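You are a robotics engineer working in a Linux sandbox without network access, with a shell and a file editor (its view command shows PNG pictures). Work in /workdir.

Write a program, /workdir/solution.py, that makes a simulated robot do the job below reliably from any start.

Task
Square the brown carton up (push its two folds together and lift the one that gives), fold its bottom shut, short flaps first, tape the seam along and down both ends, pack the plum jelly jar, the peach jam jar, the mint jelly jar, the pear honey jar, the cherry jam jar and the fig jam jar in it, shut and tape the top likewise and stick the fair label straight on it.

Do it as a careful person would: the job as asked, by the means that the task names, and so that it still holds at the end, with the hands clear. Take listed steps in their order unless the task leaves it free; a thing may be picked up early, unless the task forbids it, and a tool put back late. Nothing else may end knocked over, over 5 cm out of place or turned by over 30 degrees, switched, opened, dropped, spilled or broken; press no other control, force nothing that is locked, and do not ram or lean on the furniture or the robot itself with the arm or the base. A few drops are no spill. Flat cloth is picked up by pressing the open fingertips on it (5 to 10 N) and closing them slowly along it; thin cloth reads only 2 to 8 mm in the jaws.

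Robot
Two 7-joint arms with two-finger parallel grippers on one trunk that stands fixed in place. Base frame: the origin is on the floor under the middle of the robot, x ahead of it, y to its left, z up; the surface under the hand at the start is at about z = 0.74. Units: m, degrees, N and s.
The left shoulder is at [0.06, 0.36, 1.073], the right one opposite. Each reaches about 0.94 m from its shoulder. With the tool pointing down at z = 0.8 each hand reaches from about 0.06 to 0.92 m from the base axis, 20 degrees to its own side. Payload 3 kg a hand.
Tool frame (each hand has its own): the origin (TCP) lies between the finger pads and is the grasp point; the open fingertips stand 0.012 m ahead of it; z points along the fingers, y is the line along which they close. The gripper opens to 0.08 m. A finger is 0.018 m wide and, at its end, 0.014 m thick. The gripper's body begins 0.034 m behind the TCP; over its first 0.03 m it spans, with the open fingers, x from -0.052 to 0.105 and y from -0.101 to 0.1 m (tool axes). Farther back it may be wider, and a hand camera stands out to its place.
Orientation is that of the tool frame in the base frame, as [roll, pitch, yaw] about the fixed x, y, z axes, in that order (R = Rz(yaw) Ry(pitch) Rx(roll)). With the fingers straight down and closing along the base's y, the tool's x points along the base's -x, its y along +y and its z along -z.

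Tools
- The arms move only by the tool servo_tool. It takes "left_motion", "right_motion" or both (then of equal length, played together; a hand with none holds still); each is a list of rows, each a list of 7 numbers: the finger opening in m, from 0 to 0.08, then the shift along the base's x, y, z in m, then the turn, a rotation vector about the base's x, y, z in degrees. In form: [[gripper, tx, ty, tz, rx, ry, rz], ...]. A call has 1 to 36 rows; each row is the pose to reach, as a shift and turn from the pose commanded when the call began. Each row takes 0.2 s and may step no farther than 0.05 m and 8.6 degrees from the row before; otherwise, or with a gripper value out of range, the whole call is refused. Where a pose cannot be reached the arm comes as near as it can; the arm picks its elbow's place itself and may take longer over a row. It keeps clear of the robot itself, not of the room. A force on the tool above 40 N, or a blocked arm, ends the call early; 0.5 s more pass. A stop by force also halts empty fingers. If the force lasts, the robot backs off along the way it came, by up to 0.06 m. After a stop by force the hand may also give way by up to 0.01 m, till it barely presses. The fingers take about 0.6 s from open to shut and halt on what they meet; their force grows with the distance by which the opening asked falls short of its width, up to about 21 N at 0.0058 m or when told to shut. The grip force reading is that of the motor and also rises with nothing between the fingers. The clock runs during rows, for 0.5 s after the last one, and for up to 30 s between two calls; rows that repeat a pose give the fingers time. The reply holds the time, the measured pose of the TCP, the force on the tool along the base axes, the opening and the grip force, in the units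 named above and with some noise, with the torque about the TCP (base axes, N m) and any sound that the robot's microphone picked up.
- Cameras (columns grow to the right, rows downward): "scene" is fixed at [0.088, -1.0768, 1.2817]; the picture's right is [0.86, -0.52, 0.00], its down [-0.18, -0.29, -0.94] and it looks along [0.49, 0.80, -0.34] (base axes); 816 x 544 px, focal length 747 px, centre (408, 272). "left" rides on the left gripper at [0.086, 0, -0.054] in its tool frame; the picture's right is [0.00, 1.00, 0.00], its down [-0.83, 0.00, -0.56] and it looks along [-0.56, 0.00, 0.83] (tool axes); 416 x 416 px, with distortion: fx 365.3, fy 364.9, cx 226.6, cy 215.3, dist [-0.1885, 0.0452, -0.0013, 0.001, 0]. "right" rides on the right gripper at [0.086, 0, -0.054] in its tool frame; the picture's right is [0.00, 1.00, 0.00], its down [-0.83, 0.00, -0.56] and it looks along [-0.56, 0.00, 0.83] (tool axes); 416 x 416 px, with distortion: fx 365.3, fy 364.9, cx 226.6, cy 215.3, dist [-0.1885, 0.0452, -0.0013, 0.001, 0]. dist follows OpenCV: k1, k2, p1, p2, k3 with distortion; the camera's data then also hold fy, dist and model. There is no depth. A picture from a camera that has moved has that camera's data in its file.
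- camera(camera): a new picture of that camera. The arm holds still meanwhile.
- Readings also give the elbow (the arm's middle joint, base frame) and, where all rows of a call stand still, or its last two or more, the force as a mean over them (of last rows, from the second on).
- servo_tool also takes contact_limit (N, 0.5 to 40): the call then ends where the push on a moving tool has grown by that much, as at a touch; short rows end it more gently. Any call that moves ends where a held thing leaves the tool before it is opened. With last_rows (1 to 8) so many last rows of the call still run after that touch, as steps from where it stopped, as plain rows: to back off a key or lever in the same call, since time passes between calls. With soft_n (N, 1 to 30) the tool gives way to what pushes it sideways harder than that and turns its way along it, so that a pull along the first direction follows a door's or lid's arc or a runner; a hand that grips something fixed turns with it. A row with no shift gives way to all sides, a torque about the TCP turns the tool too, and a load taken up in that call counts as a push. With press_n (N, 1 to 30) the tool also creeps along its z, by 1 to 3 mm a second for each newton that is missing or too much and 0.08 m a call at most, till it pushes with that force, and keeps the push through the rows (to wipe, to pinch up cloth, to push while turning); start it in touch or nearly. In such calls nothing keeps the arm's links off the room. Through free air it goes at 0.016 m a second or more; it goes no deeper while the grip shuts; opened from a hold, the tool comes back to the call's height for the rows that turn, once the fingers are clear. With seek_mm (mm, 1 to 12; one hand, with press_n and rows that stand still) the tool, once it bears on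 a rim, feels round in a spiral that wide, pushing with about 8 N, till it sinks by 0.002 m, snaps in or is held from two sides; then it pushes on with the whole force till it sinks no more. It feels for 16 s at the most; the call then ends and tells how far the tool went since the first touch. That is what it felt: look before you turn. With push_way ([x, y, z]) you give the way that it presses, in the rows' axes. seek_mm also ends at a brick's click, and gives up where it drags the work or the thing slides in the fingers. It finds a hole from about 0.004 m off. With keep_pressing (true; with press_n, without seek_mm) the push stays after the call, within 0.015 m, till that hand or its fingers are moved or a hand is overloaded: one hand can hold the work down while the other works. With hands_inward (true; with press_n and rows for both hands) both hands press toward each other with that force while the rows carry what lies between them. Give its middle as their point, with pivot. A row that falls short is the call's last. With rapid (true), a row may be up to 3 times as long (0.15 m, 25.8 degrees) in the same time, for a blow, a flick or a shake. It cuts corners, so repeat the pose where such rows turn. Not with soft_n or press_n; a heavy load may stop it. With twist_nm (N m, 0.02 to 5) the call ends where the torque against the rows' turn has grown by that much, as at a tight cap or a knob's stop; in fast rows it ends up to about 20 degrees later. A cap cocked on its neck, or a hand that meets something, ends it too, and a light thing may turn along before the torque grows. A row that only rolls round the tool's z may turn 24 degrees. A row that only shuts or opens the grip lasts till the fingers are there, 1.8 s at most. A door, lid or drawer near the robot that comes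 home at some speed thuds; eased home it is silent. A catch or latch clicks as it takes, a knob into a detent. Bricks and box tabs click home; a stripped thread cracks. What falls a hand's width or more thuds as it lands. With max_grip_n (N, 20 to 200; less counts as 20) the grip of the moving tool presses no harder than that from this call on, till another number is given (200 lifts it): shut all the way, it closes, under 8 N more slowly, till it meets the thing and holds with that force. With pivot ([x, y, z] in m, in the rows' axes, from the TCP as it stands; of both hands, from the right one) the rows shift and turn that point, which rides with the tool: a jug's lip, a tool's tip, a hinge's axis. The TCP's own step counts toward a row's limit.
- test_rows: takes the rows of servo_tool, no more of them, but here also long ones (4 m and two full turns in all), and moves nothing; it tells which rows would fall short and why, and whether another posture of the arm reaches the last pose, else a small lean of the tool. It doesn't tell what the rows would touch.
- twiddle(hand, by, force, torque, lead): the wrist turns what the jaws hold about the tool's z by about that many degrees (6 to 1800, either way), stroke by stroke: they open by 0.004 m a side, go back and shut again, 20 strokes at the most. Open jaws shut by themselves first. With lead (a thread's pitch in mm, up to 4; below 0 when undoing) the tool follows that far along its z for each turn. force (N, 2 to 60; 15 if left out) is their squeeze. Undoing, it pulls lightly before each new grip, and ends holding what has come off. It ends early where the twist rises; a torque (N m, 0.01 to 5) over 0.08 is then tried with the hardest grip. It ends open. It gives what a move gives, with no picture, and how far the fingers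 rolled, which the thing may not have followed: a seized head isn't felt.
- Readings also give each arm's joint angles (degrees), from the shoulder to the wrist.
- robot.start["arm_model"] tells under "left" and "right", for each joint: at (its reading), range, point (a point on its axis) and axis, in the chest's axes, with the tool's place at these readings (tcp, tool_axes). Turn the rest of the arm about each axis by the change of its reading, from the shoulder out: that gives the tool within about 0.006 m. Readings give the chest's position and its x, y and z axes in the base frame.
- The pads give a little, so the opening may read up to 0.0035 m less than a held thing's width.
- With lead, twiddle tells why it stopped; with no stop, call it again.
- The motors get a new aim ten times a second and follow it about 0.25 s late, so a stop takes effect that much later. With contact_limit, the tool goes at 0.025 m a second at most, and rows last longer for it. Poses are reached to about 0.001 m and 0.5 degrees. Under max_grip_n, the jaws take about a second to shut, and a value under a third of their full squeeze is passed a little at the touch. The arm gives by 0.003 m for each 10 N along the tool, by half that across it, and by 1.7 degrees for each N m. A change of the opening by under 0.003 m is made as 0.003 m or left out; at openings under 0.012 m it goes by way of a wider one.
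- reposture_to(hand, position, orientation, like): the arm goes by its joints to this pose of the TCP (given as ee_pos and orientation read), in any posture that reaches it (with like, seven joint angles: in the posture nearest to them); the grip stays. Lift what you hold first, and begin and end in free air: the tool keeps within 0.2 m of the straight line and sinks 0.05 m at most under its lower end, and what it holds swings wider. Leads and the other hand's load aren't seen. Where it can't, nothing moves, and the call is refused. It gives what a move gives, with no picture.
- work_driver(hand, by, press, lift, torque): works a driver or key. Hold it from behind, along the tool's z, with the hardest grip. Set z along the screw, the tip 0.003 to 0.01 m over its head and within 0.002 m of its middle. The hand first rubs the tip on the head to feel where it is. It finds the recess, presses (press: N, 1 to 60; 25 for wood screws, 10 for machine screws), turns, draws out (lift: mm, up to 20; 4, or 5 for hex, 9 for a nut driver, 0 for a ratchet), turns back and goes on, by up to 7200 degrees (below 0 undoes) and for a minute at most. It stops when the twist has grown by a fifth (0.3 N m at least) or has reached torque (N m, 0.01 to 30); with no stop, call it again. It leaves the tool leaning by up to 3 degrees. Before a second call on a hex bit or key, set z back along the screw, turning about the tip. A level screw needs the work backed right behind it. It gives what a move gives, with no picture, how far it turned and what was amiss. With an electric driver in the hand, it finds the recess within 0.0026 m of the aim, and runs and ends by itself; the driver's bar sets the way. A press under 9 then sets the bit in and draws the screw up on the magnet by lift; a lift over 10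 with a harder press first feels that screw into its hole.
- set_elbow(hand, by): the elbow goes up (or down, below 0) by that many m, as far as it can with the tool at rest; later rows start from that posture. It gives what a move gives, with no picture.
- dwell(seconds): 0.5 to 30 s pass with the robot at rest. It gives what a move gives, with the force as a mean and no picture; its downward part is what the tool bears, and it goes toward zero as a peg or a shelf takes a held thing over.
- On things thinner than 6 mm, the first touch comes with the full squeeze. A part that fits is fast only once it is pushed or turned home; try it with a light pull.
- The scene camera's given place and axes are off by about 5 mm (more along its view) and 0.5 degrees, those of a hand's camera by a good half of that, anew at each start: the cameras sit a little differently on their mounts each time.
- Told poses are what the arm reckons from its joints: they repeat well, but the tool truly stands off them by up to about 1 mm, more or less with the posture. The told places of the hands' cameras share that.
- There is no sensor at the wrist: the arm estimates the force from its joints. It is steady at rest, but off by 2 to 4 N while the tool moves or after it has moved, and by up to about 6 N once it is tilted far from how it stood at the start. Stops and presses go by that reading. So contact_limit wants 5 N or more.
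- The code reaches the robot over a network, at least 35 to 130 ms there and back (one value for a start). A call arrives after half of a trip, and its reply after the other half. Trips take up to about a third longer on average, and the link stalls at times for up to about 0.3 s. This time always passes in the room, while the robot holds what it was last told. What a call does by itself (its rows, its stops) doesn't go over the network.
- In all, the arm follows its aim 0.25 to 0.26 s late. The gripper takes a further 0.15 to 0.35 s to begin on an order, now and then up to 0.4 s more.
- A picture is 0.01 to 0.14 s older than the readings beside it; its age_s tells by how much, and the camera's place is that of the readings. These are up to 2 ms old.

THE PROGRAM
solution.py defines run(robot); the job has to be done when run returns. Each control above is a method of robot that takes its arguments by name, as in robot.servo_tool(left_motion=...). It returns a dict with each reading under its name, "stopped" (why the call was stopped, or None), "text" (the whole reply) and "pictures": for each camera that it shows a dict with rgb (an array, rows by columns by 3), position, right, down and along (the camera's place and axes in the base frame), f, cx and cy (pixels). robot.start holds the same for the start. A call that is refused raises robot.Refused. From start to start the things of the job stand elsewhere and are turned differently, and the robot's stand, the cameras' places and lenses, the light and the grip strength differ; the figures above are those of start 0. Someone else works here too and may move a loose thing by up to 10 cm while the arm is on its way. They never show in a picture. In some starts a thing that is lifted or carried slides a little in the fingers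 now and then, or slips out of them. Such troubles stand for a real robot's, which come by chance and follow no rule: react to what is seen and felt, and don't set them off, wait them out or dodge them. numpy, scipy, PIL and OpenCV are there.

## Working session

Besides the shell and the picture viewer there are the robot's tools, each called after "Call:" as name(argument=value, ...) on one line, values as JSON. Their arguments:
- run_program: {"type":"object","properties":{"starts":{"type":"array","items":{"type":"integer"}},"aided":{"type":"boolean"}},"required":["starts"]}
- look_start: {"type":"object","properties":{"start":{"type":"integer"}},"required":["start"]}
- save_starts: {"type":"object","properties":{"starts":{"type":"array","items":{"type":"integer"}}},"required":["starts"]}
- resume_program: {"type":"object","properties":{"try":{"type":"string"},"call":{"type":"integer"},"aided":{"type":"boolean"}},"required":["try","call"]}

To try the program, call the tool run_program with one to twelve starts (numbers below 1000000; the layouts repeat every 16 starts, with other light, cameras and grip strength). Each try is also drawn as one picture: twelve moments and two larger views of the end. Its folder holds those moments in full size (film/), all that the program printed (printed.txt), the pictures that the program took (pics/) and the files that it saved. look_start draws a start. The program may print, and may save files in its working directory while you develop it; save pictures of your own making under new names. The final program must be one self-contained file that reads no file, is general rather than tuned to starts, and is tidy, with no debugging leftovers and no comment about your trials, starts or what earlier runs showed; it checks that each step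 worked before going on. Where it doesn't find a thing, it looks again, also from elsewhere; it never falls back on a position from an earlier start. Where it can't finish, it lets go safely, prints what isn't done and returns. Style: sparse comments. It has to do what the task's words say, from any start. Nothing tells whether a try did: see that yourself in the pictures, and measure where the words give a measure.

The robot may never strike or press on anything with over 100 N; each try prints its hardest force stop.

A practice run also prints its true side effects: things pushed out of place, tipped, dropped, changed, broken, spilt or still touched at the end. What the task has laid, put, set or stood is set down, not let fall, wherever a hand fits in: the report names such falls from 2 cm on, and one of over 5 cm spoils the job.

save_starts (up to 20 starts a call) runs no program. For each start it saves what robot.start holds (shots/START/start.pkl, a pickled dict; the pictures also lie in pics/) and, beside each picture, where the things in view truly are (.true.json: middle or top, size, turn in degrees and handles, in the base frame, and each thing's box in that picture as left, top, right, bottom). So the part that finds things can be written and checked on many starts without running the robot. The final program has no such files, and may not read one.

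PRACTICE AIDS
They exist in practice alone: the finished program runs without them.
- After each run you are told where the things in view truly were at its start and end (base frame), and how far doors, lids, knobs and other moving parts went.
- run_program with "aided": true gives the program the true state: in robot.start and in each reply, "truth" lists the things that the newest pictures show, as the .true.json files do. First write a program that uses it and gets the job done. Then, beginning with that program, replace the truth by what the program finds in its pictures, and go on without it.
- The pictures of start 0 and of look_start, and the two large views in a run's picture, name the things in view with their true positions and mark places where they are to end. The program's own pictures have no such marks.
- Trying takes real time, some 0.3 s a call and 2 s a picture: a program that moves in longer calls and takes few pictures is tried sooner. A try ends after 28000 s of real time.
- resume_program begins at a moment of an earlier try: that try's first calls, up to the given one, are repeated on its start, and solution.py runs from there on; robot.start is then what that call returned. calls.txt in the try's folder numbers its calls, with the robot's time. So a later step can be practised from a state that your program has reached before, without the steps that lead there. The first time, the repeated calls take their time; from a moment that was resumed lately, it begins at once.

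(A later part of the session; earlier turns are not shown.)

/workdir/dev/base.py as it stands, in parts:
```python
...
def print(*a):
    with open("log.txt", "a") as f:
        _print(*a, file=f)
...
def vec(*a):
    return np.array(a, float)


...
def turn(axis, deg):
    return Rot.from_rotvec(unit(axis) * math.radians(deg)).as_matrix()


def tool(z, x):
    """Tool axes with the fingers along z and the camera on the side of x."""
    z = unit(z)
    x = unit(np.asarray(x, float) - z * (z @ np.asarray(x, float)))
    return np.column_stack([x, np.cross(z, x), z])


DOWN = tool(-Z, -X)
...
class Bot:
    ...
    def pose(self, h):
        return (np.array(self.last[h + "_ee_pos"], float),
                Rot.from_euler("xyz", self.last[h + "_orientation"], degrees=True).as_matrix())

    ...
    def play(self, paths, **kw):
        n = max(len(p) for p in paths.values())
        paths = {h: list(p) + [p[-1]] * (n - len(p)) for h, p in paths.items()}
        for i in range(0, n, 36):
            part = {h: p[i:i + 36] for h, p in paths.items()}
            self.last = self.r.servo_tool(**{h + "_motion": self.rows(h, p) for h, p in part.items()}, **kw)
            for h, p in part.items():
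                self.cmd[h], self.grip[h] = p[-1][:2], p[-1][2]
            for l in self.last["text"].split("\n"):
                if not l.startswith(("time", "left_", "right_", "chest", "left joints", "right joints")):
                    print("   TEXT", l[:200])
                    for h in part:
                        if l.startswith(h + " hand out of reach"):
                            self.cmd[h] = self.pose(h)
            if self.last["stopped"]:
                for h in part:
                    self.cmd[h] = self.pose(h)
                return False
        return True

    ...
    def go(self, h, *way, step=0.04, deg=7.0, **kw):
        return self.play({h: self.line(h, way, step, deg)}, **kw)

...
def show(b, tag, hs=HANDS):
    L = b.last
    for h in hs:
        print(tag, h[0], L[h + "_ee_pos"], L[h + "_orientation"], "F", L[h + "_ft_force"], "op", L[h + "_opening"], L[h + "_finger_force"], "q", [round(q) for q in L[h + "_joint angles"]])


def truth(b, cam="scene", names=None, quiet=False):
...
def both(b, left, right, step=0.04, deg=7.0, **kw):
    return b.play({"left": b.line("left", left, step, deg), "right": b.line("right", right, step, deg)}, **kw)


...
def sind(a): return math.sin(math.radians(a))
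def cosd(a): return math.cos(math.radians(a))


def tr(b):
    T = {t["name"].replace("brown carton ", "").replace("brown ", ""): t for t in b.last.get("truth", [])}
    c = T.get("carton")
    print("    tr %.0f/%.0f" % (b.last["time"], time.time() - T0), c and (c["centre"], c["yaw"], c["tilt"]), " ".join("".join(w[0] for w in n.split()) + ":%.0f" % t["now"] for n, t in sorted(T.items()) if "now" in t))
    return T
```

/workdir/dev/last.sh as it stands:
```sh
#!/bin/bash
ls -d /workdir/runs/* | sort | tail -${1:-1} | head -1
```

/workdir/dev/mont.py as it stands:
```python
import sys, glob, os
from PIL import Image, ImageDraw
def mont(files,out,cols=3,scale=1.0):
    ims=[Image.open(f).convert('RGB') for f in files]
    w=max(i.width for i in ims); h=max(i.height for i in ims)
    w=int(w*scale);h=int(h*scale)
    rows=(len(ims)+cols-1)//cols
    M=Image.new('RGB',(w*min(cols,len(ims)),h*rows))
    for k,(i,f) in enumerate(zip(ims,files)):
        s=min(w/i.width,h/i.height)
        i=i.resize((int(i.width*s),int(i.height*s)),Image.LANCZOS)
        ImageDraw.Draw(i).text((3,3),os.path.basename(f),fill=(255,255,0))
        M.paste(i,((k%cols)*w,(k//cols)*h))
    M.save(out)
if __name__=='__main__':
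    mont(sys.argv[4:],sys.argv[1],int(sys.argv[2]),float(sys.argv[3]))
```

Call:
run_program(starts=[9], aided=true)

```text
start 9: the program ran to its end; ended at 30 s after 24 calls; force stops 0; side effects: none; picture: runs/007_start9/film.png
truly, at the start (base frame, m): brown carton middle [0.75, -0.028, 0.742], turned -90.0 degrees; plum jelly jar middle [0.68, 0.143, 0.772], turned -65.0 degrees; brown carton inside top [0.71, -0.028, 0.816], turned -90.0 degrees; peach jam jar middle [0.766, 0.143, 0.772], turned -52.0 degrees; mint jelly jar middle [0.852, 0.143, 0.772], turned -74.0 degrees; pear honey jar middle [0.68, -0.343, 0.772], turned -120.0 degrees; cherry jam jar middle [0.766, -0.343, 0.772], turned -102.0 degrees; fig jam jar middle [0.852, -0.343, 0.772], turned -115.0 degrees; fair label middle [0.778, 0.27, 0.815], turned -90.0 degrees; brown carton right bottom flap middle [0.671, -0.205, 0.744], turned to -0.0 degrees (shut 90.0, open 0.0); brown carton back bottom flap middle [0.667, -0.173, 0.751], turned to 0.0 degrees (shut 90.0, open 0.0); brown carton left bottom flap middle [0.671, 0.005, 0.748], turned to 0.0 degrees (shut 90.0, open 0.0); brown carton back wall middle [0.75, -0.173, 0.751], turned to 178.0 degrees (shut 90.0, open 0.0); brown carton front bottom flap middle [0.667, -0.028, 0.742], turned to 0.0 degrees (shut 90.0, open 0.0); brown carton left wall middle [0.75, 0.005, 0.748], turned to 2.0 degrees (shut 90.0, open 0.0); label feeder middle [0.811, 0.27, 0.777], turned -90.0 degrees
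truly, at the end (base frame, m): brown carton middle [0.696, -0.029, 0.742], turned -90.0 degrees; plum jelly jar middle [0.68, 0.143, 0.772], turned -65.0 degrees; brown carton inside top [0.656, -0.029, 0.816], turned -90.0 degrees; peach jam jar middle [0.766, 0.143, 0.772], turned -52.0 degrees; mint jelly jar middle [0.852, 0.143, 0.772], turned -74.0 degrees; pear honey jar middle [0.68, -0.343, 0.772], turned -120.0 degrees; cherry jam jar middle [0.766, -0.343, 0.772], turned -102.0 degrees; fig jam jar middle [0.852, -0.343, 0.772], turned -115.0 degrees; fair label middle [0.778, 0.27, 0.815], turned -90.0 degrees; brown carton left wall middle [0.696, 0.003, 0.748], turned to 2.0 degrees (shut 90.0, open 0.0); brown carton right wall middle [0.696, -0.207, 0.744], turned to 2.0 degrees (shut 90.0, open 0.0); brown carton back wall middle [0.696, -0.174, 0.751], turned to 178.0 degrees (shut 90.0, open 0.0); brown carton left bottom flap middle [0.617, 0.003, 0.748], turned to 0.5 degrees (shut 90.0, open 0.0); brown carton left top flap middle [0.774, 0.003, 0.748], turned to 0.1 degrees (shut 90.0, open 0.0); brown carton right bottom flap middle [0.617, -0.207, 0.744], turned to -0.2 degrees (shut 90.0, open 0.0); brown carton right top flap middle [0.774, -0.207, 0.744], turned to 0.0 degrees (shut 90.0, open 0.0)
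truly, parts that move: brown carton right bottom flap turns from 90 (shut) to 0 (open) degrees: -0 at the start, -0.2 to -0 on the way, -0.2 at the end; brown carton back bottom flap turns from 90 (shut) to 0 (open) degrees: 0 at the start, 0 to 0.4 on the way, 0.4 at the end; brown carton left bottom flap turns from 90 (shut) to 0 (open) degrees: 0 at the start, 0 to 0.5 on the way, 0.5 at the end; brown carton back wall turns from 90 (shut) to 0 (open) degrees: 178 at the start, 178 to 178 on the way, 178 at the end; brown carton front bottom flap turns from 90 (shut) to 0 (open) degrees: 0 at the start, 0 to 0 on the way, 0 at the end; brown carton left wall turns from 90 (shut) to 0 (open) degrees: 2 at the start, 2 to 2 on the way, 2 at the end; brown carton back top flap turns from 90 (shut) to 0 (open) degrees: 0 at the start, 0 to 0.3 on the way, 0.3 at the end; brown carton left top flap turns from 90 (shut) to 0 (open) degrees: 0 at the start, 0 to 0.1 on the way, 0.1 at the end
```

```bash
cd /workdir; R=$(dev/last.sh); cut -c1-110 $R/log.txt;  python3 dev/mont.py v/a.png 3 0.7 $(ls $R/pics/*.png | grep -v /000_ | tail -3)
```

```text
   TEXT stopped in row 9 (right hand): the force on the tool changed by as much as was asked; the commanded po
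    TR ([0.693, -0.027, 0.742], -90.0, 0) {'bbf': 0.0, 'btf': 0.0, 'bw': 178.0, 'fbf': 0.0, 'lbf': 0.0, 'lw': 
down l [0.6932, 0.0901, 0.7585] [179.9, -20.0, 90.2] F [-1.3, 0.0, 2.0] op 0.04 0.1 q [22, 55, 6, 80, -28, 58,
down r [0.6935, -0.2887, 0.7642] [-180.0, -20.1, -90.0] F [0.7, 1.4, 0.6] op 0.04 0.1 q [4, 45, 6, 100, -36, 4
[0.693  0.0904 0.7576] [ 0.693  -0.2894  0.7634]
in l [0.6932, 0.0832, 0.7579] [-179.8, -20.3, 90.0] F [-1.4, 7.9, 1.3] op 0.0403 1.0 q [22, 56, 7, 78, -28, 59
in r [0.694, -0.2821, 0.7637] [180.0, -20.4, -90.3] F [0.2, -6.9, 0.0] op 0.04 0.7 q [5, 45, 7, 99, -36, 46, -
    tr 16/26 ([0.693, -0.027, 0.742], -90.0, 0) btf:0 bw:178 fbf:0 lbf:0 ltf:0 lw:2 rbf:-0
up l [0.6934, 0.0834, 0.8462] [-180.0, -20.3, 90.0] F [-1.8, 5.6, 1.2] op 0.04 0.6 q [22, 47, 8, 82, -26, 65, 
up r [0.6938, -0.2821, 0.8527] [179.9, -20.4, -90.3] F [0.7, -5.5, -0.5] op 0.04 0.1 q [3, 35, 9, 102, -32, 52
    tr 18/31 ([0.693, -0.027, 0.83], -90.0, 0) btf:0 bw:178 fbf:0 lbf:0 ltf:0 lw:2 rbf:-0
lean10 l [0.6941, 0.085, 0.8459] [-179.9, -10.5, 89.9] F [-3.1, 6.4, 0.4] op 0.04 0.3 q [16, 44, 12, 87, -21, 
lean10 r [0.6944, -0.284, 0.8525] [-179.9, -10.4, -90.3] F [0.4, -5.4, 0.8] op 0.04 0.7 q [-3, 34, 13, 105, -2
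    tr 19/35 ([0.694, -0.027, 0.831], -90.0, 0) btf:0 bw:178 fbf:0 lbf:0 ltf:0 lw:2 rbf:-0
lean0 l [0.6932, 0.0865, 0.8443] [179.9, -0.2, 89.9] F [-2.3, 7.1, 1.3] op 0.04 0.7 q [10, 42, 16, 93, -15, 47
lean0 r [0.6941, -0.2859, 0.8509] [-179.9, -0.2, -90.2] F [-0.6, -5.4, 0.9] op 0.04 0.8 q [-11, 34, 18, 107, -
    tr 20/40 ([0.693, -0.027, 0.831], -90.0, 0) btf:0 bw:178 fbf:0 lbf:0 ltf:0 lw:2 rbf:-0
   TEXT heard: thud
lean-10 l [0.6928, 0.0845, 0.8441] [179.9, 9.7, 89.9] F [0.1, 1.2, 1.3] op 0.04 0.0 q [3, 42, 22, 97, -8, 40, 
lean-10 r [0.6942, -0.2839, 0.8505] [-179.8, 9.8, -89.8] F [-0.2, 2.2, 0.0] op 0.04 0.0 q [-18, 35, 25, 108, -
    tr 22/43 ([0.696, -0.029, 0.742], -90.0, 0) bbf:0 btf:0 bw:178 lbf:0 ltf:0 lw:2 rbf:-0
lean-25 l [0.6929, 0.0874, 0.8407] [-179.9, 25.0, 90.2] F [-2.7, -2.1, 1.4] op 0.04 0.0 q [-10, 45, 33, 101, 2
lean-25 r [0.6936, -0.2861, 0.847] [179.8, 25.0, -89.8] F [2.0, 1.4, 2.2] op 0.04 0.1 q [-30, 40, 35, 108, 5, 
    tr 24/46 ([0.696, -0.029, 0.742], -90.0, 0) bbf:0 btf:0 bw:178 lbf:0 ltf:0 lw:2 rbf:-0
k1 l [0.6931, 0.0848, 0.8401] [-179.8, 24.9, 90.2] F [-2.3, -1.3, 0.7] op 0.04 0.0 q [-10, 45, 33, 101, 2, 33,
k1 r [0.6938, -0.2842, 0.8459] [179.8, 24.9, -89.9] F [2.5, 1.1, 2.6] op 0.04 0.0 q [-30, 40, 35, 108, 5, 39, 
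    tr 24/48 ([0.696, -0.029, 0.742], -90.0, 0) bw:178 lbf:0 ltf:0 lw:2 rbf:-0 rtf:0 rw:2
k2 l [0.693, 0.0836, 0.8399] [-179.8, 24.9, 90.2] F [-2.6, -1.3, 0.6] op 0.04 0.0 q [-10, 45, 33, 101, 2, 33, 
k2 r [0.6937, -0.2815, 0.8466] [179.8, 24.9, -89.9] F [2.3, 0.7, 2.0] op 0.04 0.0 q [-30, 40, 35, 108, 5, 39, 
    tr 25/50 ([0.696, -0.029, 0.742], -90.0, 0) bw:178 lbf:0 ltf:0 lw:2 rbf:-0 rtf:0 rw:2
k3 l [0.6932, 0.0815, 0.8401] [-179.8, 24.9, 90.2] F [-1.5, -0.5, 1.1] op 0.04 0.0 q [-9, 45, 33, 100, 2, 33, 
k3 r [0.6939, -0.2802, 0.8461] [179.8, 24.9, -89.9] F [2.0, 0.4, 2.0] op 0.04 0.1 q [-30, 40, 35, 108, 5, 39, 
    tr 26/51 ([0.696, -0.029, 0.742], -90.0, 0) bw:178 lbf:0 ltf:0 lw:2 rbf:-0 rtf:0 rw:2
k4 l [0.693, 0.0791, 0.8402] [-179.8, 24.9, 90.2] F [-2.3, -0.2, 0.7] op 0.04 0.1 q [-9, 46, 33, 100, 2, 33, -
k4 r [0.6937, -0.278, 0.8464] [179.8, 24.9, -89.9] F [2.2, 0.2, 1.7] op 0.04 0.1 q [-30, 40, 35, 108, 5, 39, -
    tr 27/52 ([0.696, -0.029, 0.742], -90.0, 0) bw:178 lbf:0 ltf:0 lw:2 rbf:-0 rtf:0 rw:2
k5 l [0.6932, 0.0771, 0.8403] [-179.8, 24.9, 90.2] F [-2.1, 0.0, 0.7] op 0.04 0.0 q [-9, 46, 33, 100, 2, 33, -
k5 r [0.6938, -0.276, 0.8466] [179.8, 24.9, -89.9] F [1.4, 0.7, 1.8] op 0.04 0.0 q [-29, 40, 35, 108, 5, 39, -
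    tr 28/53 ([0.696, -0.029, 0.742], -90.0, 0) bw:178 lbf:0 ltf:0 lw:2 rbf:-0 rtf:0 rw:2
k6 l [0.6931, 0.0751, 0.8403] [-179.8, 25.0, 90.2] F [-1.8, 0.5, 1.9] op 0.04 0.0 q [-9, 46, 33, 100, 2, 33, -
k6 r [0.6936, -0.2738, 0.8462] [179.8, 24.9, -89.9] F [1.0, 0.6, 1.3] op 0.04 0.1 q [-29, 40, 35, 108, 5, 39, 
    tr 28/54 ([0.696, -0.029, 0.742], -90.0, 0) bw:178 lbf:0 ltf:0 lw:2 rbf:-0 rtf:0 rw:2
k7 l [0.6928, 0.0733, 0.8404] [-179.8, 24.9, 90.2] F [-1.7, 0.0, 2.1] op 0.04 0.0 q [-8, 46, 33, 100, 2, 33, -
k7 r [0.6938, -0.2723, 0.8464] [179.8, 24.9, -89.9] F [0.3, 0.9, 1.0] op 0.04 0.1 q [-29, 40, 35, 108, 5, 38, 
    tr 29/55 ([0.696, -0.029, 0.742], -90.0, 0) bw:178 lbf:0 ltf:0 lw:2 rbf:-0 rtf:0 rw:2
k8 l [0.6929, 0.0712, 0.8408] [-179.8, 24.9, 90.2] F [-2.0, -0.5, 1.9] op 0.04 0.0 q [-8, 46, 33, 100, 2, 33, 
k8 r [0.6936, -0.2696, 0.8464] [179.8, 24.9, -89.8] F [0.3, 1.0, 0.9] op 0.04 0.0 q [-29, 40, 35, 108, 5, 38, 
    tr 30/56 ([0.696, -0.029, 0.742], -90.0, 0) bw:178 lbf:0 ltf:0 lw:2 rbf:-0 rtf:0 rw:2
    TR ([0.696, -0.029, 0.742], -90.0, 0) {'bw': 178.0, 'lbf': 0.5, 'ltf': 0.1, 'lw': 2.0, 'rbf': -0.2, 'rtf':
```

View /workdir/v/a.png

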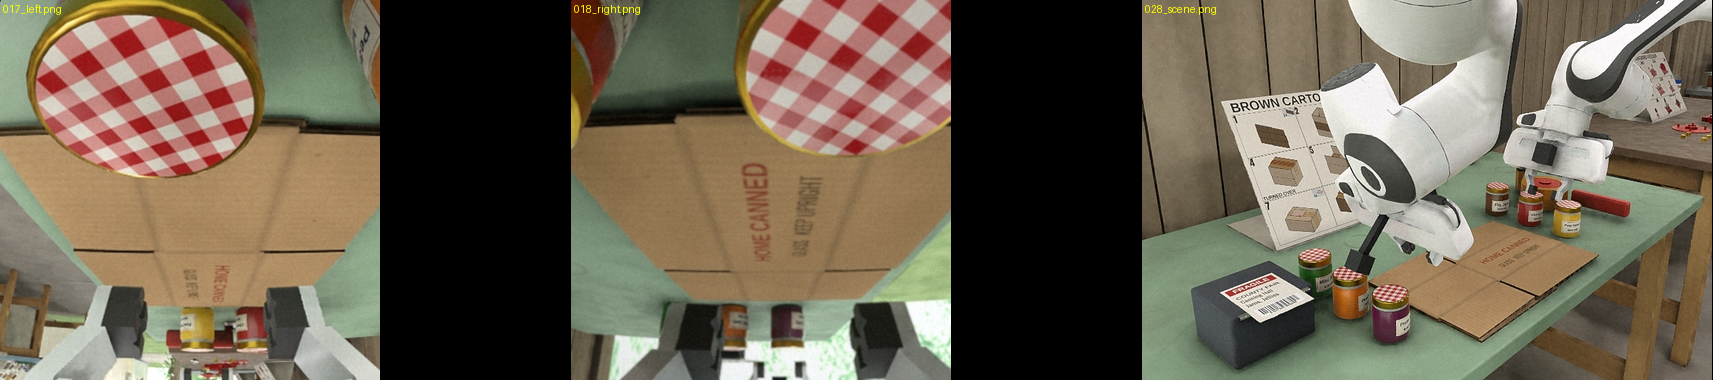

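```bash
cd /workdir; cat > dev/e1.py <<'EOF'
def hand(s,lean): return tool(vec(0,s*math.sin(math.radians(lean)),-math.cos(math.radians(lean))),-s*Y)
def at(E,R,g=None): return (E-R@vec(0.009,0,0.012),R,g)
def drag(b,goal):
    c=tr(b)['carton']; yaw=c['yaw']+90
    m=np.array(c['centre'])+turn(Z,yaw)@vec(0,-0.0725,0); m[2]=0.785
    b.go('right', (m, turn(Z,yaw)@DOWN,0.08))
    b.cmd['right']=b.pose('right')
    b.go('right',(m-0.0235*Z,),step=0.01); show(b,'press',['right'])
    p=b.cmd['right'][0]
    b.go('right',(vec(goal[0],goal[1],p[2]),DOWN),step=0.02); show(b,'drag',['right'])
    b.go('right',(vec(goal[0],goal[1],0.79),DOWN))
    return tr(b)
def run(robot):
    b = Bot(robot)
    drag(b,(0.635,-0.092)); T=drag(b,(0.635,-0.092))
    c=np.array(T['carton']['centre'])
    yl=c[1]+0.105; yr=c[1]-0.25; x=c[0]
    RL,RR=hand(1,-6),hand(-1,-12)
    EL,ER=vec(x,yl,0.7425),vec(x,yr,0.746)
    both(b,[at(EL+vec(0,0.01,0.15),RL,0.04)],[at(ER+vec(0,-0.01,0.15),RR,0.04)])
    both(b,[at(EL+0.005*Y,RL)],[at(ER-0.005*Y,RR)],step=0.02)
    show(b,'down'); print(b.cmd['left'][0],b.cmd['right'][0])
    for k in range(1,9):
        ok=both(b,[at(EL-0.0025*k*Y,RL)],[at(ER+0.0025*k*Y,RR)],step=0.003); show(b,'k%d'%k); T=tr(b)
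        if not ok or T['left wall']['now']>4: break
    truth(b)
EOF
cat dev/base.py dev/e1.py > solution.py
```

```text
(no output)
```

Call:
run_program(starts=[0], aided=true)

```text
start 0: the program ran to its end; ended at 23 s after 19 calls; force stops 1, the hardest at 40 N; side effects: fair carton is still touched; fair carton right is still touched; picture: runs/008_start0/film.png
truly, at the start (base frame, m): brown carton middle [0.719, 0.002, 0.742], turned -93.0 degrees; plum jelly jar middle [0.672, 0.185, 0.772], turned -42.0 degrees; brown carton inside top [0.679, 0.004, 0.816], turned -93.0 degrees; peach jam jar middle [0.768, 0.168, 0.772], turned -33.0 degrees; mint jelly jar middle [0.875, 0.124, 0.772], turned -79.0 degrees; pear honey jar middle [0.666, -0.368, 0.772], turned -82.0 degrees; cherry jam jar middle [0.765, -0.307, 0.772], turned -82.0 degrees; fig jam jar middle [0.758, -0.384, 0.772], turned -98.0 degrees; fair label middle [0.89, 0.277, 0.815], turned -66.0 degrees; brown carton right bottom flap middle [0.632, -0.171, 0.744], turned to -0.0 degrees (shut 90.0, open 0.0); brown carton back bottom flap middle [0.63, -0.139, 0.751], turned to 0.0 degrees (shut 90.0, open 0.0); brown carton left bottom flap middle [0.642, 0.039, 0.748], turned to 0.0 degrees (shut 90.0, open 0.0); brown carton right wall middle [0.711, -0.175, 0.744], turned to 2.0 degrees (shut 90.0, open 0.0); brown carton left wall middle [0.72, 0.035, 0.748], turned to 2.0 degrees (shut 90.0, open 0.0); brown carton back wall middle [0.712, -0.142, 0.751], turned to 178.0 degrees (shut 90.0, open 0.0); label feeder middle [0.92, 0.29, 0.777], turned -66.0 degrees
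truly, at the end (base frame, m): brown carton middle [0.638, -0.02, 0.742], turned -90.0 degrees; plum jelly jar middle [0.672, 0.185, 0.772], turned -42.0 degrees; brown carton inside top [0.598, -0.019, 0.816], turned -90.0 degrees; peach jam jar middle [0.768, 0.168, 0.772], turned -33.0 degrees; mint jelly jar middle [0.875, 0.124, 0.772], turned -79.0 degrees; pear honey jar middle [0.668, -0.371, 0.772], turned -82.0 degrees; cherry jam jar middle [0.765, -0.307, 0.772], turned -82.0 degrees; fig jam jar middle [0.758, -0.384, 0.772], turned -98.0 degrees; fair label middle [0.89, 0.277, 0.815], turned -66.0 degrees; brown carton left wall middle [0.638, 0.013, 0.748], turned to 2.0 degrees (shut 90.0, open 0.0); brown carton right wall middle [0.637, -0.197, 0.744], turned to 2.0 degrees (shut 90.0, open 0.0); brown carton left top flap middle [0.717, 0.013, 0.748], turned to 0.0 degrees (shut 90.0, open 0.0); brown carton left bottom flap middle [0.559, 0.013, 0.748], turned to 0.0 degrees (shut 90.0, open 0.0); brown carton right bottom flap middle [0.559, -0.197, 0.744], turned to -0.0 degrees (shut 90.0, open 0.0); brown carton back wall middle [0.638, -0.164, 0.751], turned to 178.0 degrees (shut 90.0, open 0.0); brown carton front top flap middle [0.72, -0.02, 0.742], turned to 0.0 degrees (shut 90.0, open 0.0)
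truly, parts that move: brown carton right bottom flap turns from 90 (shut) to 0 (open) degrees: -0 at the start, -0 to -0 on the way, -0 at the end; brown carton back bottom flap turns from 90 (shut) to 0 (open) degrees: 0 at the start, 0 to 0 on the way, 0 at the end; brown carton left bottom flap turns from 90 (shut) to 0 (open) degrees: 0 at the start, 0 to 0 on the way, 0 at the end; brown carton right wall turns from 90 (shut) to 0 (open) degrees: 2 at the start, 2 to 2 on the way, 2 at the end; brown carton left wall turns from 90 (shut) to 0 (open) degrees: 2 at the start, 2 to 2 on the way, 2 at the end; brown carton back wall turns from 90 (shut) to 0 (open) degrees: 178 at the start, 178 to 178 on the way, 178 at the end; brown carton back top flap turns from 90 (shut) to 0 (open) degrees: 0 at the start, 0 to 0 on the way, 0 at the end; brown carton front bottom flap turns from 90 (shut) to 0 (open) degrees: 0 at the start, 0 to 0 on the way, 0 at the end
```

```bash
cd /workdir; R=$(dev/last.sh); cut -c1-110 $R/log.txt;  python3 dev/mont.py v/a.png 3 1 $(ls $R/pics/*.png | grep -v /000_ | tail -3)
```

```text
    tr 0/0 ([0.719, 0.002, 0.742], -93.0, 0) bbf:0 bw:178 lbf:0 lw:2 rbf:-0 rw:2
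press r [0.7156, -0.0706, 0.7646] [-179.8, 0.0, 177.1] F [-3.1, 0.1, 7.4] op 0.0798 0.1 q [19, 54, 6, 82, -8, 
drag r [0.6371, -0.0913, 0.7647] [180.0, 0.4, 180.0] F [5.0, 0.6, 5.7] op 0.0798 0.0 q [18, 42, 7, 106, -9, 32
    tr 7/10 ([0.64, -0.017, 0.742], -90.0, 0) bbf:0 btf:0 bw:178 fbf:0 ftf:0 lw:2 rw:2
    tr 7/10 ([0.64, -0.017, 0.742], -90.0, 0) bbf:0 btf:0 bw:178 fbf:0 ftf:0 lw:2 rw:2
press r [0.6402, -0.0897, 0.7647] [-179.9, 0.0, 179.8] F [-2.2, -1.7, 7.7] op 0.08 0.0 q [18, 43, 7, 104, -8, 
drag r [0.6364, -0.0914, 0.7648] [-179.8, 0.3, 179.8] F [3.2, 0.7, 3.0] op 0.0798 0.0 q [18, 42, 6, 106, -9, 3
    tr 10/17 ([0.637, -0.019, 0.742], -90.0, 0) bbf:0 btf:0 bw:178 fbf:0 ftf:0 lw:2 rw:2
down l [0.637, 0.1012, 0.754] [180.0, -5.9, -90.0] F [-0.7, 0.6, 0.5] op 0.0399 0.2 q [23, 43, 1, 108, 11, 28,
down r [0.6375, -0.2854, 0.756] [-179.9, -11.9, 90.2] F [-0.3, -0.4, 1.1] op 0.0399 0.1 q [7, 37, 0, 117, 27, 
[0.637  0.1012 0.7535] [ 0.637  -0.2853  0.7559]
k1 l [0.6373, 0.096, 0.7533] [179.9, -5.8, -89.9] F [-1.0, 5.6, 1.8] op 0.0399 0.0 q [24, 43, 0, 107, 11, 28, 
k1 r [0.6374, -0.2799, 0.7561] [-179.9, -11.8, 90.1] F [1.2, -5.6, -0.4] op 0.0399 0.1 q [7, 37, 0, 117, 27, 2
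    tr 17/25 ([0.637, -0.019, 0.742], -90.0, 0) bw:178 lbf:0 ltf:0 lw:2 rbf:-0 rtf:-0 rw:2
k2 l [0.6378, 0.0954, 0.7534] [-180.0, -5.6, -89.8] F [-0.9, 10.5, 2.8] op 0.0399 0.1 q [24, 43, 0, 107, 11, 2
k2 r [0.637, -0.28, 0.7565] [-179.9, -11.7, 90.0] F [0.6, -9.7, -0.7] op 0.0399 0.1 q [8, 37, 0, 117, 27, 27, 
    tr 18/28 ([0.637, -0.019, 0.742], -90.0, 0) bw:178 lbf:0 ltf:0 lw:2 rbf:-0 rtf:-0 rw:2
k3 l [0.6386, 0.0953, 0.7533] [179.9, -5.5, -89.9] F [-1.6, 15.0, 3.7] op 0.0401 0.6 q [24, 43, 0, 106, 10, 28
k3 r [0.6379, -0.2801, 0.7567] [-179.9, -11.5, 89.9] F [-0.1, -14.7, -0.6] op 0.0399 0.1 q [8, 37, 0, 117, 27,
    tr 19/30 ([0.637, -0.019, 0.742], -90.0, 0) bw:178 lbf:0 ltf:0 lw:2 rbf:-0 rtf:-0 rw:2
k4 l [0.6388, 0.0953, 0.7533] [179.9, -5.3, -89.8] F [-1.9, 20.6, 4.0] op 0.0401 0.3 q [24, 43, 0, 106, 10, 29
k4 r [0.6378, -0.2798, 0.7563] [-180.0, -11.3, 89.8] F [-0.3, -20.3, -0.3] op 0.0399 0.1 q [8, 37, 0, 117, 26,
    tr 20/33 ([0.637, -0.019, 0.742], -90.0, 0) bw:178 lbf:0 ltf:0 lw:2 rbf:-0 rtf:-0 rw:2
k5 l [0.6388, 0.0952, 0.7533] [179.9, -5.2, -89.8] F [-1.0, 23.8, 4.5] op 0.0401 0.7 q [24, 43, 0, 106, 10, 29
k5 r [0.6383, -0.2796, 0.7569] [-180.0, -11.2, 89.7] F [-0.3, -23.9, -0.3] op 0.0399 0.1 q [8, 37, -1, 117, 26
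    tr 20/36 ([0.637, -0.019, 0.742], -90.0, 0) bw:178 lbf:0 ltf:0 lw:2 rbf:-0 rtf:-0 rw:2
k6 l [0.6395, 0.0949, 0.7533] [179.8, -5.1, -89.9] F [-2.8, 29.1, 6.1] op 0.0401 0.3 q [24, 43, 0, 106, 10, 29
k6 r [0.6389, -0.28, 0.7569] [-180.0, -11.1, 89.7] F [-1.1, -28.8, 0.2] op 0.0399 0.2 q [8, 37, -1, 117, 26, 2
    tr 21/39 ([0.638, -0.02, 0.742], -90.0, 0) bw:178 lbf:0 ltf:0 lw:2 rbf:-0 rtf:-0 rw:2
k7 l [0.6395, 0.0949, 0.7534] [179.8, -5.0, -89.9] F [-2.6, 32.4, 6.6] op 0.0401 0.2 q [25, 43, 0, 106, 10, 29
k7 r [0.6392, -0.2799, 0.7568] [180.0, -11.0, 89.7] F [-1.2, -33.1, 0.1] op 0.0399 0.1 q [8, 37, -1, 117, 26, 
    tr 22/41 ([0.638, -0.02, 0.742], -90.0, 0) bw:178 lbf:0 ltf:0 lw:2 rbf:-0 rtf:-0 rw:2
   TEXT stops so far: 1, the hardest at 40 N
   TEXT stopped in row 1 (left hand): the force on the tool passed its limit at 40 N (the readings are from af
k8 l [0.6399, 0.0952, 0.7533] [179.8, -4.7, -90.0] F [-0.3, 2.9, 1.0] op 0.0399 0.1 q [25, 43, -1, 106, 10, 29
k8 r [0.6382, -0.2802, 0.756] [180.0, -10.7, 89.7] F [0.0, -3.2, -1.2] op 0.0399 0.0 q [9, 37, -1, 117, 26, 26
    tr 23/44 ([0.638, -0.02, 0.742], -90.0, 0) bw:178 lbf:0 ltf:0 lw:2 rbf:-0 rtf:-0 rw:2
    TR ([0.638, -0.02, 0.742], -90.0, 0) {'bw': 178.0, 'ftf': 0.0, 'lbf': 0.0, 'ltf': 0.0, 'lw': 2.0, 'rbf': -
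```

View /workdir/v/a.png

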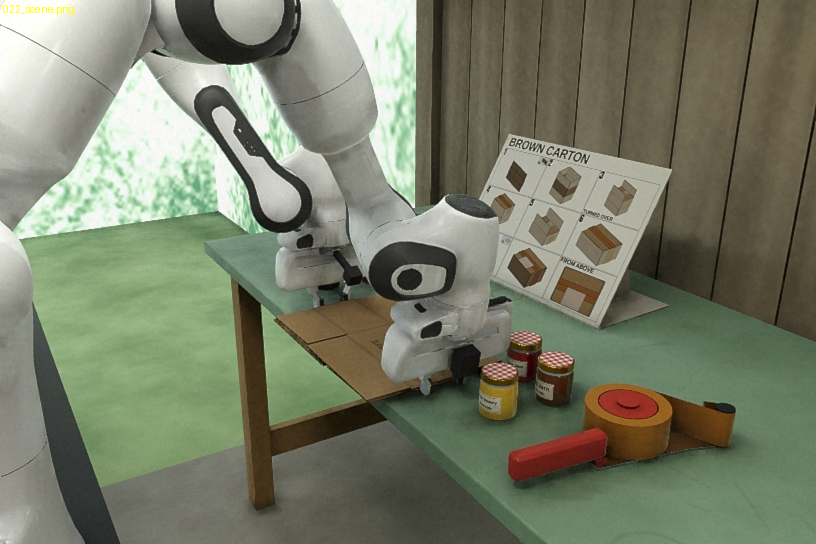

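```bash
cd /workdir; python3 - <<'EOF'
s=open('dev/e1.py').read()
a=s.index('    for k in range(1,9):')
s=s[:a]+'''    both(b,[at(EL-0.004*Y,RL)],[at(ER+0.004*Y,RR)],step=0.003); show(b,'in'); tr(b)
    ER=ER+vec(0,0.0003,0.012)
    both(b,[at(EL-0.004*Y,RL)],[at(ER+0.004*Y,RR)],step=0.003); show(b,'up'); tr(b)
    for k in range(3,8):
        ok=both(b,[at(EL-0.0025*k*Y,RL)],[at(ER+0.0025*k*Y,RR)],step=0.003); show(b,'k%d'%k); T=tr(b)
        if not ok or T['left wall']['now']>4: break
    truth(b)
'''
s=s.replace("drag(b,(0.635,-0.092)); T=","T=")
open('dev/e1.py','w').write(s)
EOF
cat dev/base.py dev/e1.py > solution.py
```

```text
(no output)
```

Call:
run_program(starts=[0], aided=true)

```text
start 0: the program ran to its end; ended at 17 s after 10 calls; force stops 1, the hardest at 40 N; side effects: fair carton is still touched; fair carton right is still touched; fair carton back is still touched; fair carton left is still touched; picture: runs/009_start0/film.png
truly, at the start (base frame, m): brown carton middle [0.719, 0.002, 0.742], turned -93.0 degrees; plum jelly jar middle [0.672, 0.185, 0.772], turned -42.0 degrees; brown carton inside top [0.679, 0.004, 0.816], turned -93.0 degrees; peach jam jar middle [0.768, 0.168, 0.772], turned -33.0 degrees; mint jelly jar middle [0.875, 0.124, 0.772], turned -79.0 degrees; pear honey jar middle [0.666, -0.368, 0.772], turned -82.0 degrees; cherry jam jar middle [0.765, -0.307, 0.772], turned -82.0 degrees; fig jam jar middle [0.758, -0.384, 0.772], turned -98.0 degrees; fair label middle [0.89, 0.277, 0.815], turned -66.0 degrees; brown carton right bottom flap middle [0.632, -0.171, 0.744], turned to -0.0 degrees (shut 90.0, open 0.0); brown carton back bottom flap middle [0.63, -0.139, 0.751],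 turned to 0.0 degrees (shut 90.0, open 0.0); brown carton left bottom flap middle [0.642, 0.039, 0.748], turned to 0.0 degrees (shut 90.0, open 0.0); brown carton right wall middle [0.711, -0.175, 0.744], turned to 2.0 degrees (shut 90.0, open 0.0); brown carton left wall middle [0.72, 0.035, 0.748], turned to 2.0 degrees (shut 90.0, open 0.0); brown carton back wall middle [0.712, -0.142, 0.751], turned to 178.0 degrees (shut 90.0, open 0.0); label feeder middle [0.92, 0.29, 0.777], turned -66.0 degrees
truly, at the end (base frame, m): brown carton middle [0.641, -0.018, 0.742], turned -90.0 degrees; plum jelly jar middle [0.672, 0.185, 0.772], turned -42.0 degrees; brown carton inside top [0.601, -0.018, 0.816], turned -90.0 degrees; peach jam jar middle [0.768, 0.168, 0.772], turned -33.0 degrees; mint jelly jar middle [0.875, 0.124, 0.772], turned -79.0 degrees; pear honey jar middle [0.666, -0.369, 0.772], turned -83.0 degrees; cherry jam jar middle [0.767, -0.307, 0.772], turned -82.0 degrees; fig jam jar middle [0.758, -0.384, 0.772], turned -98.0 degrees; fair label middle [0.89, 0.277, 0.815], turned -66.0 degrees; brown carton left wall middle [0.641, 0.015, 0.753], turned to 5.7 degrees (shut 90.0, open 0.0); brown carton right wall middle [0.64, -0.195, 0.749], turned to 5.7 degrees (shut 90.0, open 0.0); brown carton left top flap middle [0.719, 0.015, 0.753], turned to 0.0 degrees (shut 90.0, open 0.0); brown carton left bottom flap middle [0.562, 0.015, 0.753], turned to 0.0 degrees (shut 90.0, open 0.0); brown carton right bottom flap middle [0.562, -0.195, 0.749], turned to -0.0 degrees (shut 90.0, open 0.0); brown carton right top flap middle [0.719, -0.195, 0.749], turned to -0.0 degrees (shut 90.0, open 0.0); brown carton back wall middle [0.64, -0.162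, 0.76], turned to 174.3 degrees (shut 90.0, open 0.0)
truly, parts that move: brown carton right bottom flap turns from 90 (shut) to 0 (open) degrees: -0 at the start, -0 to -0 on the way, -0 at the end; brown carton back bottom flap turns from 90 (shut) to 0 (open) degrees: 0 at the start, 0 to 0 on the way, 0 at the end; brown carton left bottom flap turns from 90 (shut) to 0 (open) degrees: 0 at the start, 0 to 0 on the way, 0 at the end; brown carton right wall turns from 90 (shut) to 0 (open) degrees: 2 at the start, 2 to 5.7 on the way, 5.7 at the end; brown carton left wall turns from 90 (shut) to 0 (open) degrees: 2 at the start, 2 to 5.7 on the way, 5.7 at the end; brown carton back wall turns from 90 (shut) to 0 (open) degrees: 178 at the start, 174.3 to 178 on the way, 174.3 at the end; brown carton back top flap turns from 90 (shut) to 0 (open) degrees: 0 at the start, 0 to 0 on the way, 0 at the end; brown carton front bottom flap turns from 90 (shut) to 0 (open) degrees: 0 at the start, 0 to 0 on the way, 0 at the end
```

```bash
cd /workdir; R=$(dev/last.sh); cut -c1-100 $R/log.txt | tail -n +5; cat $R/calls.txt | tail -8
```

```text
   TEXT stops so far: 1, the hardest at 40 N
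   TEXT stopped in row 8 (right hand): the force on the tool passed its limit at 40 N (the readings 
down l [0.6402, 0.1033, 0.7624] [180.0, -5.8, -89.9] F [0.1, -0.3, 0.9] op 0.0399 0.1 q [23, 42, 0, 
down r [0.6419, -0.283, 0.7653] [179.7, -11.6, 90.0] F [0.3, -1.2, 0.4] op 0.0399 0.2 q [7, 36, 0, 1
[0.6402 0.1033 0.7624] [ 0.6419 -0.283   0.7653]
   TEXT stops so far: 1, the hardest at 40 N
in l [0.6405, 0.0971, 0.7551] [180.0, -5.7, -89.9] F [-1.4, 7.1, 4.2] op 0.0401 0.0 q [24, 43, 0, 10
in r [0.6401, -0.2783, 0.7562] [179.9, -12.1, 89.9] F [0.2, -5.6, 0.7] op 0.0399 0.0 q [7, 38, 0, 11
    tr 14/14 ([0.64, -0.018, 0.742], -90.0, 0) bw:178 lbf:0 ltf:0 lw:2 rbf:-0 rtf:-0 rw:2
   TEXT stops so far: 1, the hardest at 40 N
up l [0.6405, 0.0971, 0.7551] [180.0, -5.7, -89.9] F [-1.0, 7.1, 3.9] op 0.0401 0.3 q [24, 43, 0, 10
up r [0.6399, -0.2779, 0.7673] [179.9, -12.0, 89.8] F [0.6, -6.8, -2.4] op 0.0399 0.1 q [7, 36, 0, 1
    tr 16/17 ([0.64, -0.018, 0.744], -90.0, 1) bw:178 lbf:0 ltf:0 lw:2 rbf:-0 rtf:-0 rw:2
   TEXT stops so far: 1, the hardest at 40 N
k3 l [0.6409, 0.0969, 0.7551] [-180.0, -5.6, -89.8] F [-1.3, 13.9, 4.8] op 0.0401 0.1 q [24, 43, 0, 
k3 r [0.6403, -0.2776, 0.7681] [179.9, -11.9, 89.7] F [0.1, -14.4, -1.3] op 0.0399 0.1 q [7, 36, 0, 
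    tr 16/19 ([0.641, -0.018, 0.742], -90.0, 0) bw:174 lbf:0 ltf:0 lw:6 rbf:-0 rtf:-0 rw:6
    TR ([0.641, -0.018, 0.742], -90.0, 0) {'bw': 174.3, 'lbf': 0.0, 'ltf': 0.0, 'lw': 5.7, 'rbf': -0
3 5.7 s servo_tool
4 6.6 s servo_tool
5 9.8 s servo_tool
6 12.2 s servo_tool
7 13.9 s servo_tool
8 15.5 s servo_tool
9 16.5 s servo_tool
10 16.6 s camera
```

```bash
cd /workdir; sed -i 's/if not l.startswith(("time", /if not l.startswith(("stops so far", "time", /' dev/base.py; cat > dev/e1.py <<'EOF'
def hand(s,lean): return tool(vec(0,s*math.sin(math.radians(lean)),-math.cos(math.radians(lean))),-s*Y)
def at(E,R,g=None): return (E-R@vec(0.009,0,0.012),R,g)
def run(robot):
    b = Bot(robot)
    tr(b)
    RL,RR=hand(1,-6),hand(-1,-12)
    x=0.64
    EL=b.pose('left')[0]+b.pose('left')[1]@vec(0.009,0,0.012)
    ER=b.pose('right')[0]+b.pose('right')[1]@vec(0.009,0,0.012)
    print(EL,ER)
    def arc(a): return ER+0.145*vec(0,cosd(5.7)-cosd(a),sind(a)-sind(5.7))
    for a in (10,15,20):
        both(b,[at(EL,RL)],[at(arc(a),RR)],step=0.005); show(b,'a%d'%a); tr(b)
    b.go('right',at(arc(20)-0.01*Y,RR),step=0.005); robot.dwell(seconds=2); 
    b.go('right',at(arc(20)-0.01*Y,RR),step=0.005);tr(b)
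    b.go('right',at(arc(20),RR),step=0.005);tr(b)
    for a,l in ((30,-20),(40,-25),(50,-30)):
        both(b,[at(EL+0.0002*(-l)*Z,hand(1,l))],[at(arc(a),RR)],step=0.008,deg=4); show(b,'a%d'%a); tr(b)
    b.go('right',at(arc(50)-0.015*Y,RR),step=0.005); tr(b)
    b.go('right',at(arc(50)-0.04*Y,RR),step=0.005); tr(b)
    truth(b)
EOF
cat dev/base.py dev/e1.py > solution.py
```

```text
(no output)
```

Call:
resume_program(try="009_start0", call=9, aided=true)

```text
start 0: the program ran to its end; ended at 34 s after 13 calls; force stops 1, the hardest at 40 N; side effects: none; picture: runs/010_start0/film.png
truly, at the start (base frame, m): brown carton middle [0.719, 0.002, 0.742], turned -93.0 degrees; plum jelly jar middle [0.672, 0.185, 0.772], turned -42.0 degrees; brown carton inside top [0.679, 0.004, 0.816], turned -93.0 degrees; peach jam jar middle [0.768, 0.168, 0.772], turned -33.0 degrees; mint jelly jar middle [0.875, 0.124, 0.772], turned -79.0 degrees; pear honey jar middle [0.666, -0.368, 0.772], turned -82.0 degrees; cherry jam jar middle [0.765, -0.307, 0.772], turned -82.0 degrees; fig jam jar middle [0.758, -0.384, 0.772], turned -98.0 degrees; fair label middle [0.89, 0.277, 0.815], turned -66.0 degrees; brown carton right bottom flap middle [0.632, -0.171, 0.744], turned to -0.0 degrees (shut 90.0, open 0.0); brown carton back bottom flap middle [0.63, -0.139, 0.751], turned to 0.0 degrees (shut 90.0, open 0.0); brown carton left bottom flap middle [0.642, 0.039, 0.748], turned to 0.0 degrees (shut 90.0, open 0.0); brown carton right wall middle [0.711, -0.175, 0.744], turned to 2.0 degrees (shut 90.0, open 0.0); brown carton left wall middle [0.72, 0.035, 0.748], turned to 2.0 degrees (shut 90.0, open 0.0); brown carton back wall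 middle [0.712, -0.142, 0.751], turned to 178.0 degrees (shut 90.0, open 0.0); label feeder middle [0.92, 0.29, 0.777], turned -66.0 degrees
truly, at the end (base frame, m): brown carton middle [0.64, -0.025, 0.742], turned -90.0 degrees; plum jelly jar middle [0.681, 0.195, 0.772], turned -45.0 degrees; brown carton inside top [0.601, -0.025, 0.816], turned -90.0 degrees; peach jam jar middle [0.768, 0.168, 0.772], turned -33.0 degrees; mint jelly jar middle [0.875, 0.124, 0.772], turned -79.0 degrees; pear honey jar middle [0.666, -0.369, 0.772], turned -83.0 degrees; cherry jam jar middle [0.767, -0.307, 0.772], turned -82.0 degrees; fig jam jar middle [0.758, -0.384, 0.772], turned -98.0 degrees; fair label middle [0.89, 0.277, 0.815], turned -66.0 degrees; brown carton left wall middle [0.64, 0.01, 0.764], turned to 14.6 degrees (shut 90.0, open 0.0); brown carton left top flap middle [0.719, 0.011, 0.764], turned to 0.0 degrees (shut 90.0, open 0.0); brown carton left bottom flap middle [0.562, 0.01, 0.764], turned to 0.0 degrees (shut 90.0, open 0.0); brown carton right wall middle [0.642, -0.201, 0.76], turned to 14.6 degrees (shut 90.0, open 0.0); brown carton back wall middle [0.642, -0.165, 0.782], turned to 165.4 degrees (shut 90.0, open 0.0); brown carton right bottom flap middle [0.563, -0.201, 0.76], turned to -0.0 degrees (shut 90.0, open 0.0); brown carton right top flap middle [0.721, -0.2, 0.76], turned to -0.0 degrees (shut 90.0, open 0.0)
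truly, parts that move: brown carton right bottom flap turns from 90 (shut) to 0 (open) degrees: -0 at the start, -0 to -0 on the way, -0 at the end; brown carton back bottom flap turns from 90 (shut) to 0 (open) degrees: 0 at the start, 0 to 0 on the way, 0 at the end; brown carton left bottom flap turns from 90 (shut) to 0 (open) degrees: 0 at the start, 0 to 0 on the way, 0 at the end; brown carton right wall turns from 90 (shut) to 0 (open) degrees: 2 at the start, 2 to 53.9 on the way, 14.6 at the end; brown carton left wall turns from 90 (shut) to 0 (open) degrees: 2 at the start, 2 to 53.9 on the way, 14.6 at the end; brown carton back wall turns from 90 (shut) to 0 (open) degrees: 178 at the start, 126.1 to 178 on the way, 165.4 at the end; brown carton back top flap turns from 90 (shut) to 0 (open) degrees: 0 at the start, 0 to 0 on the way, 0 at the end; brown carton front bottom flap turns from 90 (shut) to 0 (open) degrees: 0 at the start, 0 to 0 on the way, 0 at the end
```

```bash
cd /workdir; R=$(dev/last.sh); cut -c1-100 $R/log.txt; python3 dev/mont.py v/a.png 3 1 $(ls $R/pics/*.png | grep -v /000_ | tail -1)
```

```text
    tr 16/20 ([0.641, -0.018, 0.742], -90.0, 0) bw:174 lbf:0 ltf:0 lw:6 rbf:-0 rtf:-0 rw:6
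[0.6409 0.0866 0.7439] [ 0.6405 -0.2661  0.7583]
a10 l [0.6409, 0.0969, 0.7549] [-179.9, -5.9, -90.1] F [-1.2, 13.2, 4.3] op 0.0401 0.5 q [24, 43, 0,
a10 r [0.6407, -0.2757, 0.7793] [-180.0, -11.8, 90.0] F [1.2, -12.6, -0.3] op 0.0401 0.5 q [8, 34, 0
    tr 18/22 ([0.641, -0.018, 0.742], -90.0, 0) bw:170 lbf:0 ltf:0 lw:10 rbf:-0 rtf:-0 rw:10
a15 l [0.6409, 0.097, 0.7549] [-179.9, -5.9, -90.0] F [-0.7, 13.1, 4.0] op 0.0401 0.1 q [24, 43, 0, 
a15 r [0.6406, -0.273, 0.7916] [-180.0, -11.8, 90.0] F [0.1, -11.8, -2.4] op 0.0399 0.0 q [8, 33, -1
    tr 19/25 ([0.641, -0.018, 0.742], -90.0, 0) bw:165 lbf:0 ltf:0 lw:15 rbf:-0 rtf:-0 rw:15
a20 l [0.6408, 0.0974, 0.7548] [-179.9, -5.9, -90.0] F [-1.1, 14.0, 3.9] op 0.0401 0.2 q [24, 43, 0,
a20 r [0.6409, -0.269, 0.8042] [-180.0, -11.9, 90.0] F [-0.1, -12.4, -1.0] op 0.0399 0.1 q [9, 31, -
    tr 20/27 ([0.641, -0.018, 0.742], -90.0, 0) bw:160 lbf:0 ltf:0 lw:20 rbf:-0 rtf:-0 rw:20
    tr 25/37 ([0.641, -0.022, 0.744], -90.0, 1) bw:164 lbf:0 ltf:0 lw:16 rbf:-0 rtf:-0 rw:16
    tr 26/39 ([0.641, -0.019, 0.742], -90.0, 0) bw:159 lbf:0 ltf:0 lw:21 rbf:-0 rtf:-0 rw:21
a30 l [0.6407, 0.0989, 0.7549] [-179.8, -20.0, -90.1] F [-2.0, 11.8, 3.5] op 0.0401 0.0 q [8, 44, 15
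a30 r [0.6407, -0.2578, 0.8285] [180.0, -11.9, 90.1] F [0.9, -12.0, 2.9] op 0.0399 0.0 q [10, 28, -2
    tr 28/42 ([0.641, -0.018, 0.743], -90.0, 1) bw:148 lbf:0 ltf:0 lw:32 rbf:-0 rtf:-0 rw:32
a40 l [0.6406, 0.0996, 0.7551] [-179.9, -25.2, -89.8] F [0.0, 11.4, 2.5] op 0.0401 0.3 q [2, 45, 21,
a40 r [0.6408, -0.2423, 0.8499] [179.9, -12.0, 90.1] F [0.5, -9.5, 3.8] op 0.0399 0.0 q [12, 26, -2,
    tr 29/46 ([0.641, -0.018, 0.744], -90.0, 1) bw:137 lbf:0 ltf:0 lw:43 rbf:-0 rtf:-0 rw:43
a50 l [0.6408, 0.0998, 0.7553] [-180.0, -30.2, -89.9] F [-0.8, 11.1, 4.3] op 0.0401 0.4 q [-4, 47, 2
a50 r [0.6408, -0.2236, 0.8681] [179.9, -12.1, 90.2] F [-0.5, -8.3, 4.7] op 0.0399 0.0 q [14, 24, -2
    tr 30/49 ([0.641, -0.019, 0.745], -90.0, 2) bw:126 lbf:0 ltf:0 lw:54 rbf:-0 rtf:-0 rw:54
    tr 32/52 ([0.641, -0.022, 0.747], -90.0, 1) bw:131 lbf:0 ltf:0 lw:49 rbf:-0 rtf:-0 rw:49
    tr 34/54 ([0.64, -0.025, 0.742], -90.0, 0) bw:165 lbf:0 ltf:0 lw:15 rbf:-0 rtf:-0 rw:15
    TR ([0.64, -0.025, 0.742], -90.0, 0) {'bw': 165.4, 'lbf': 0.0, 'ltf': 0.0, 'lw': 14.6, 'rbf': -0
```

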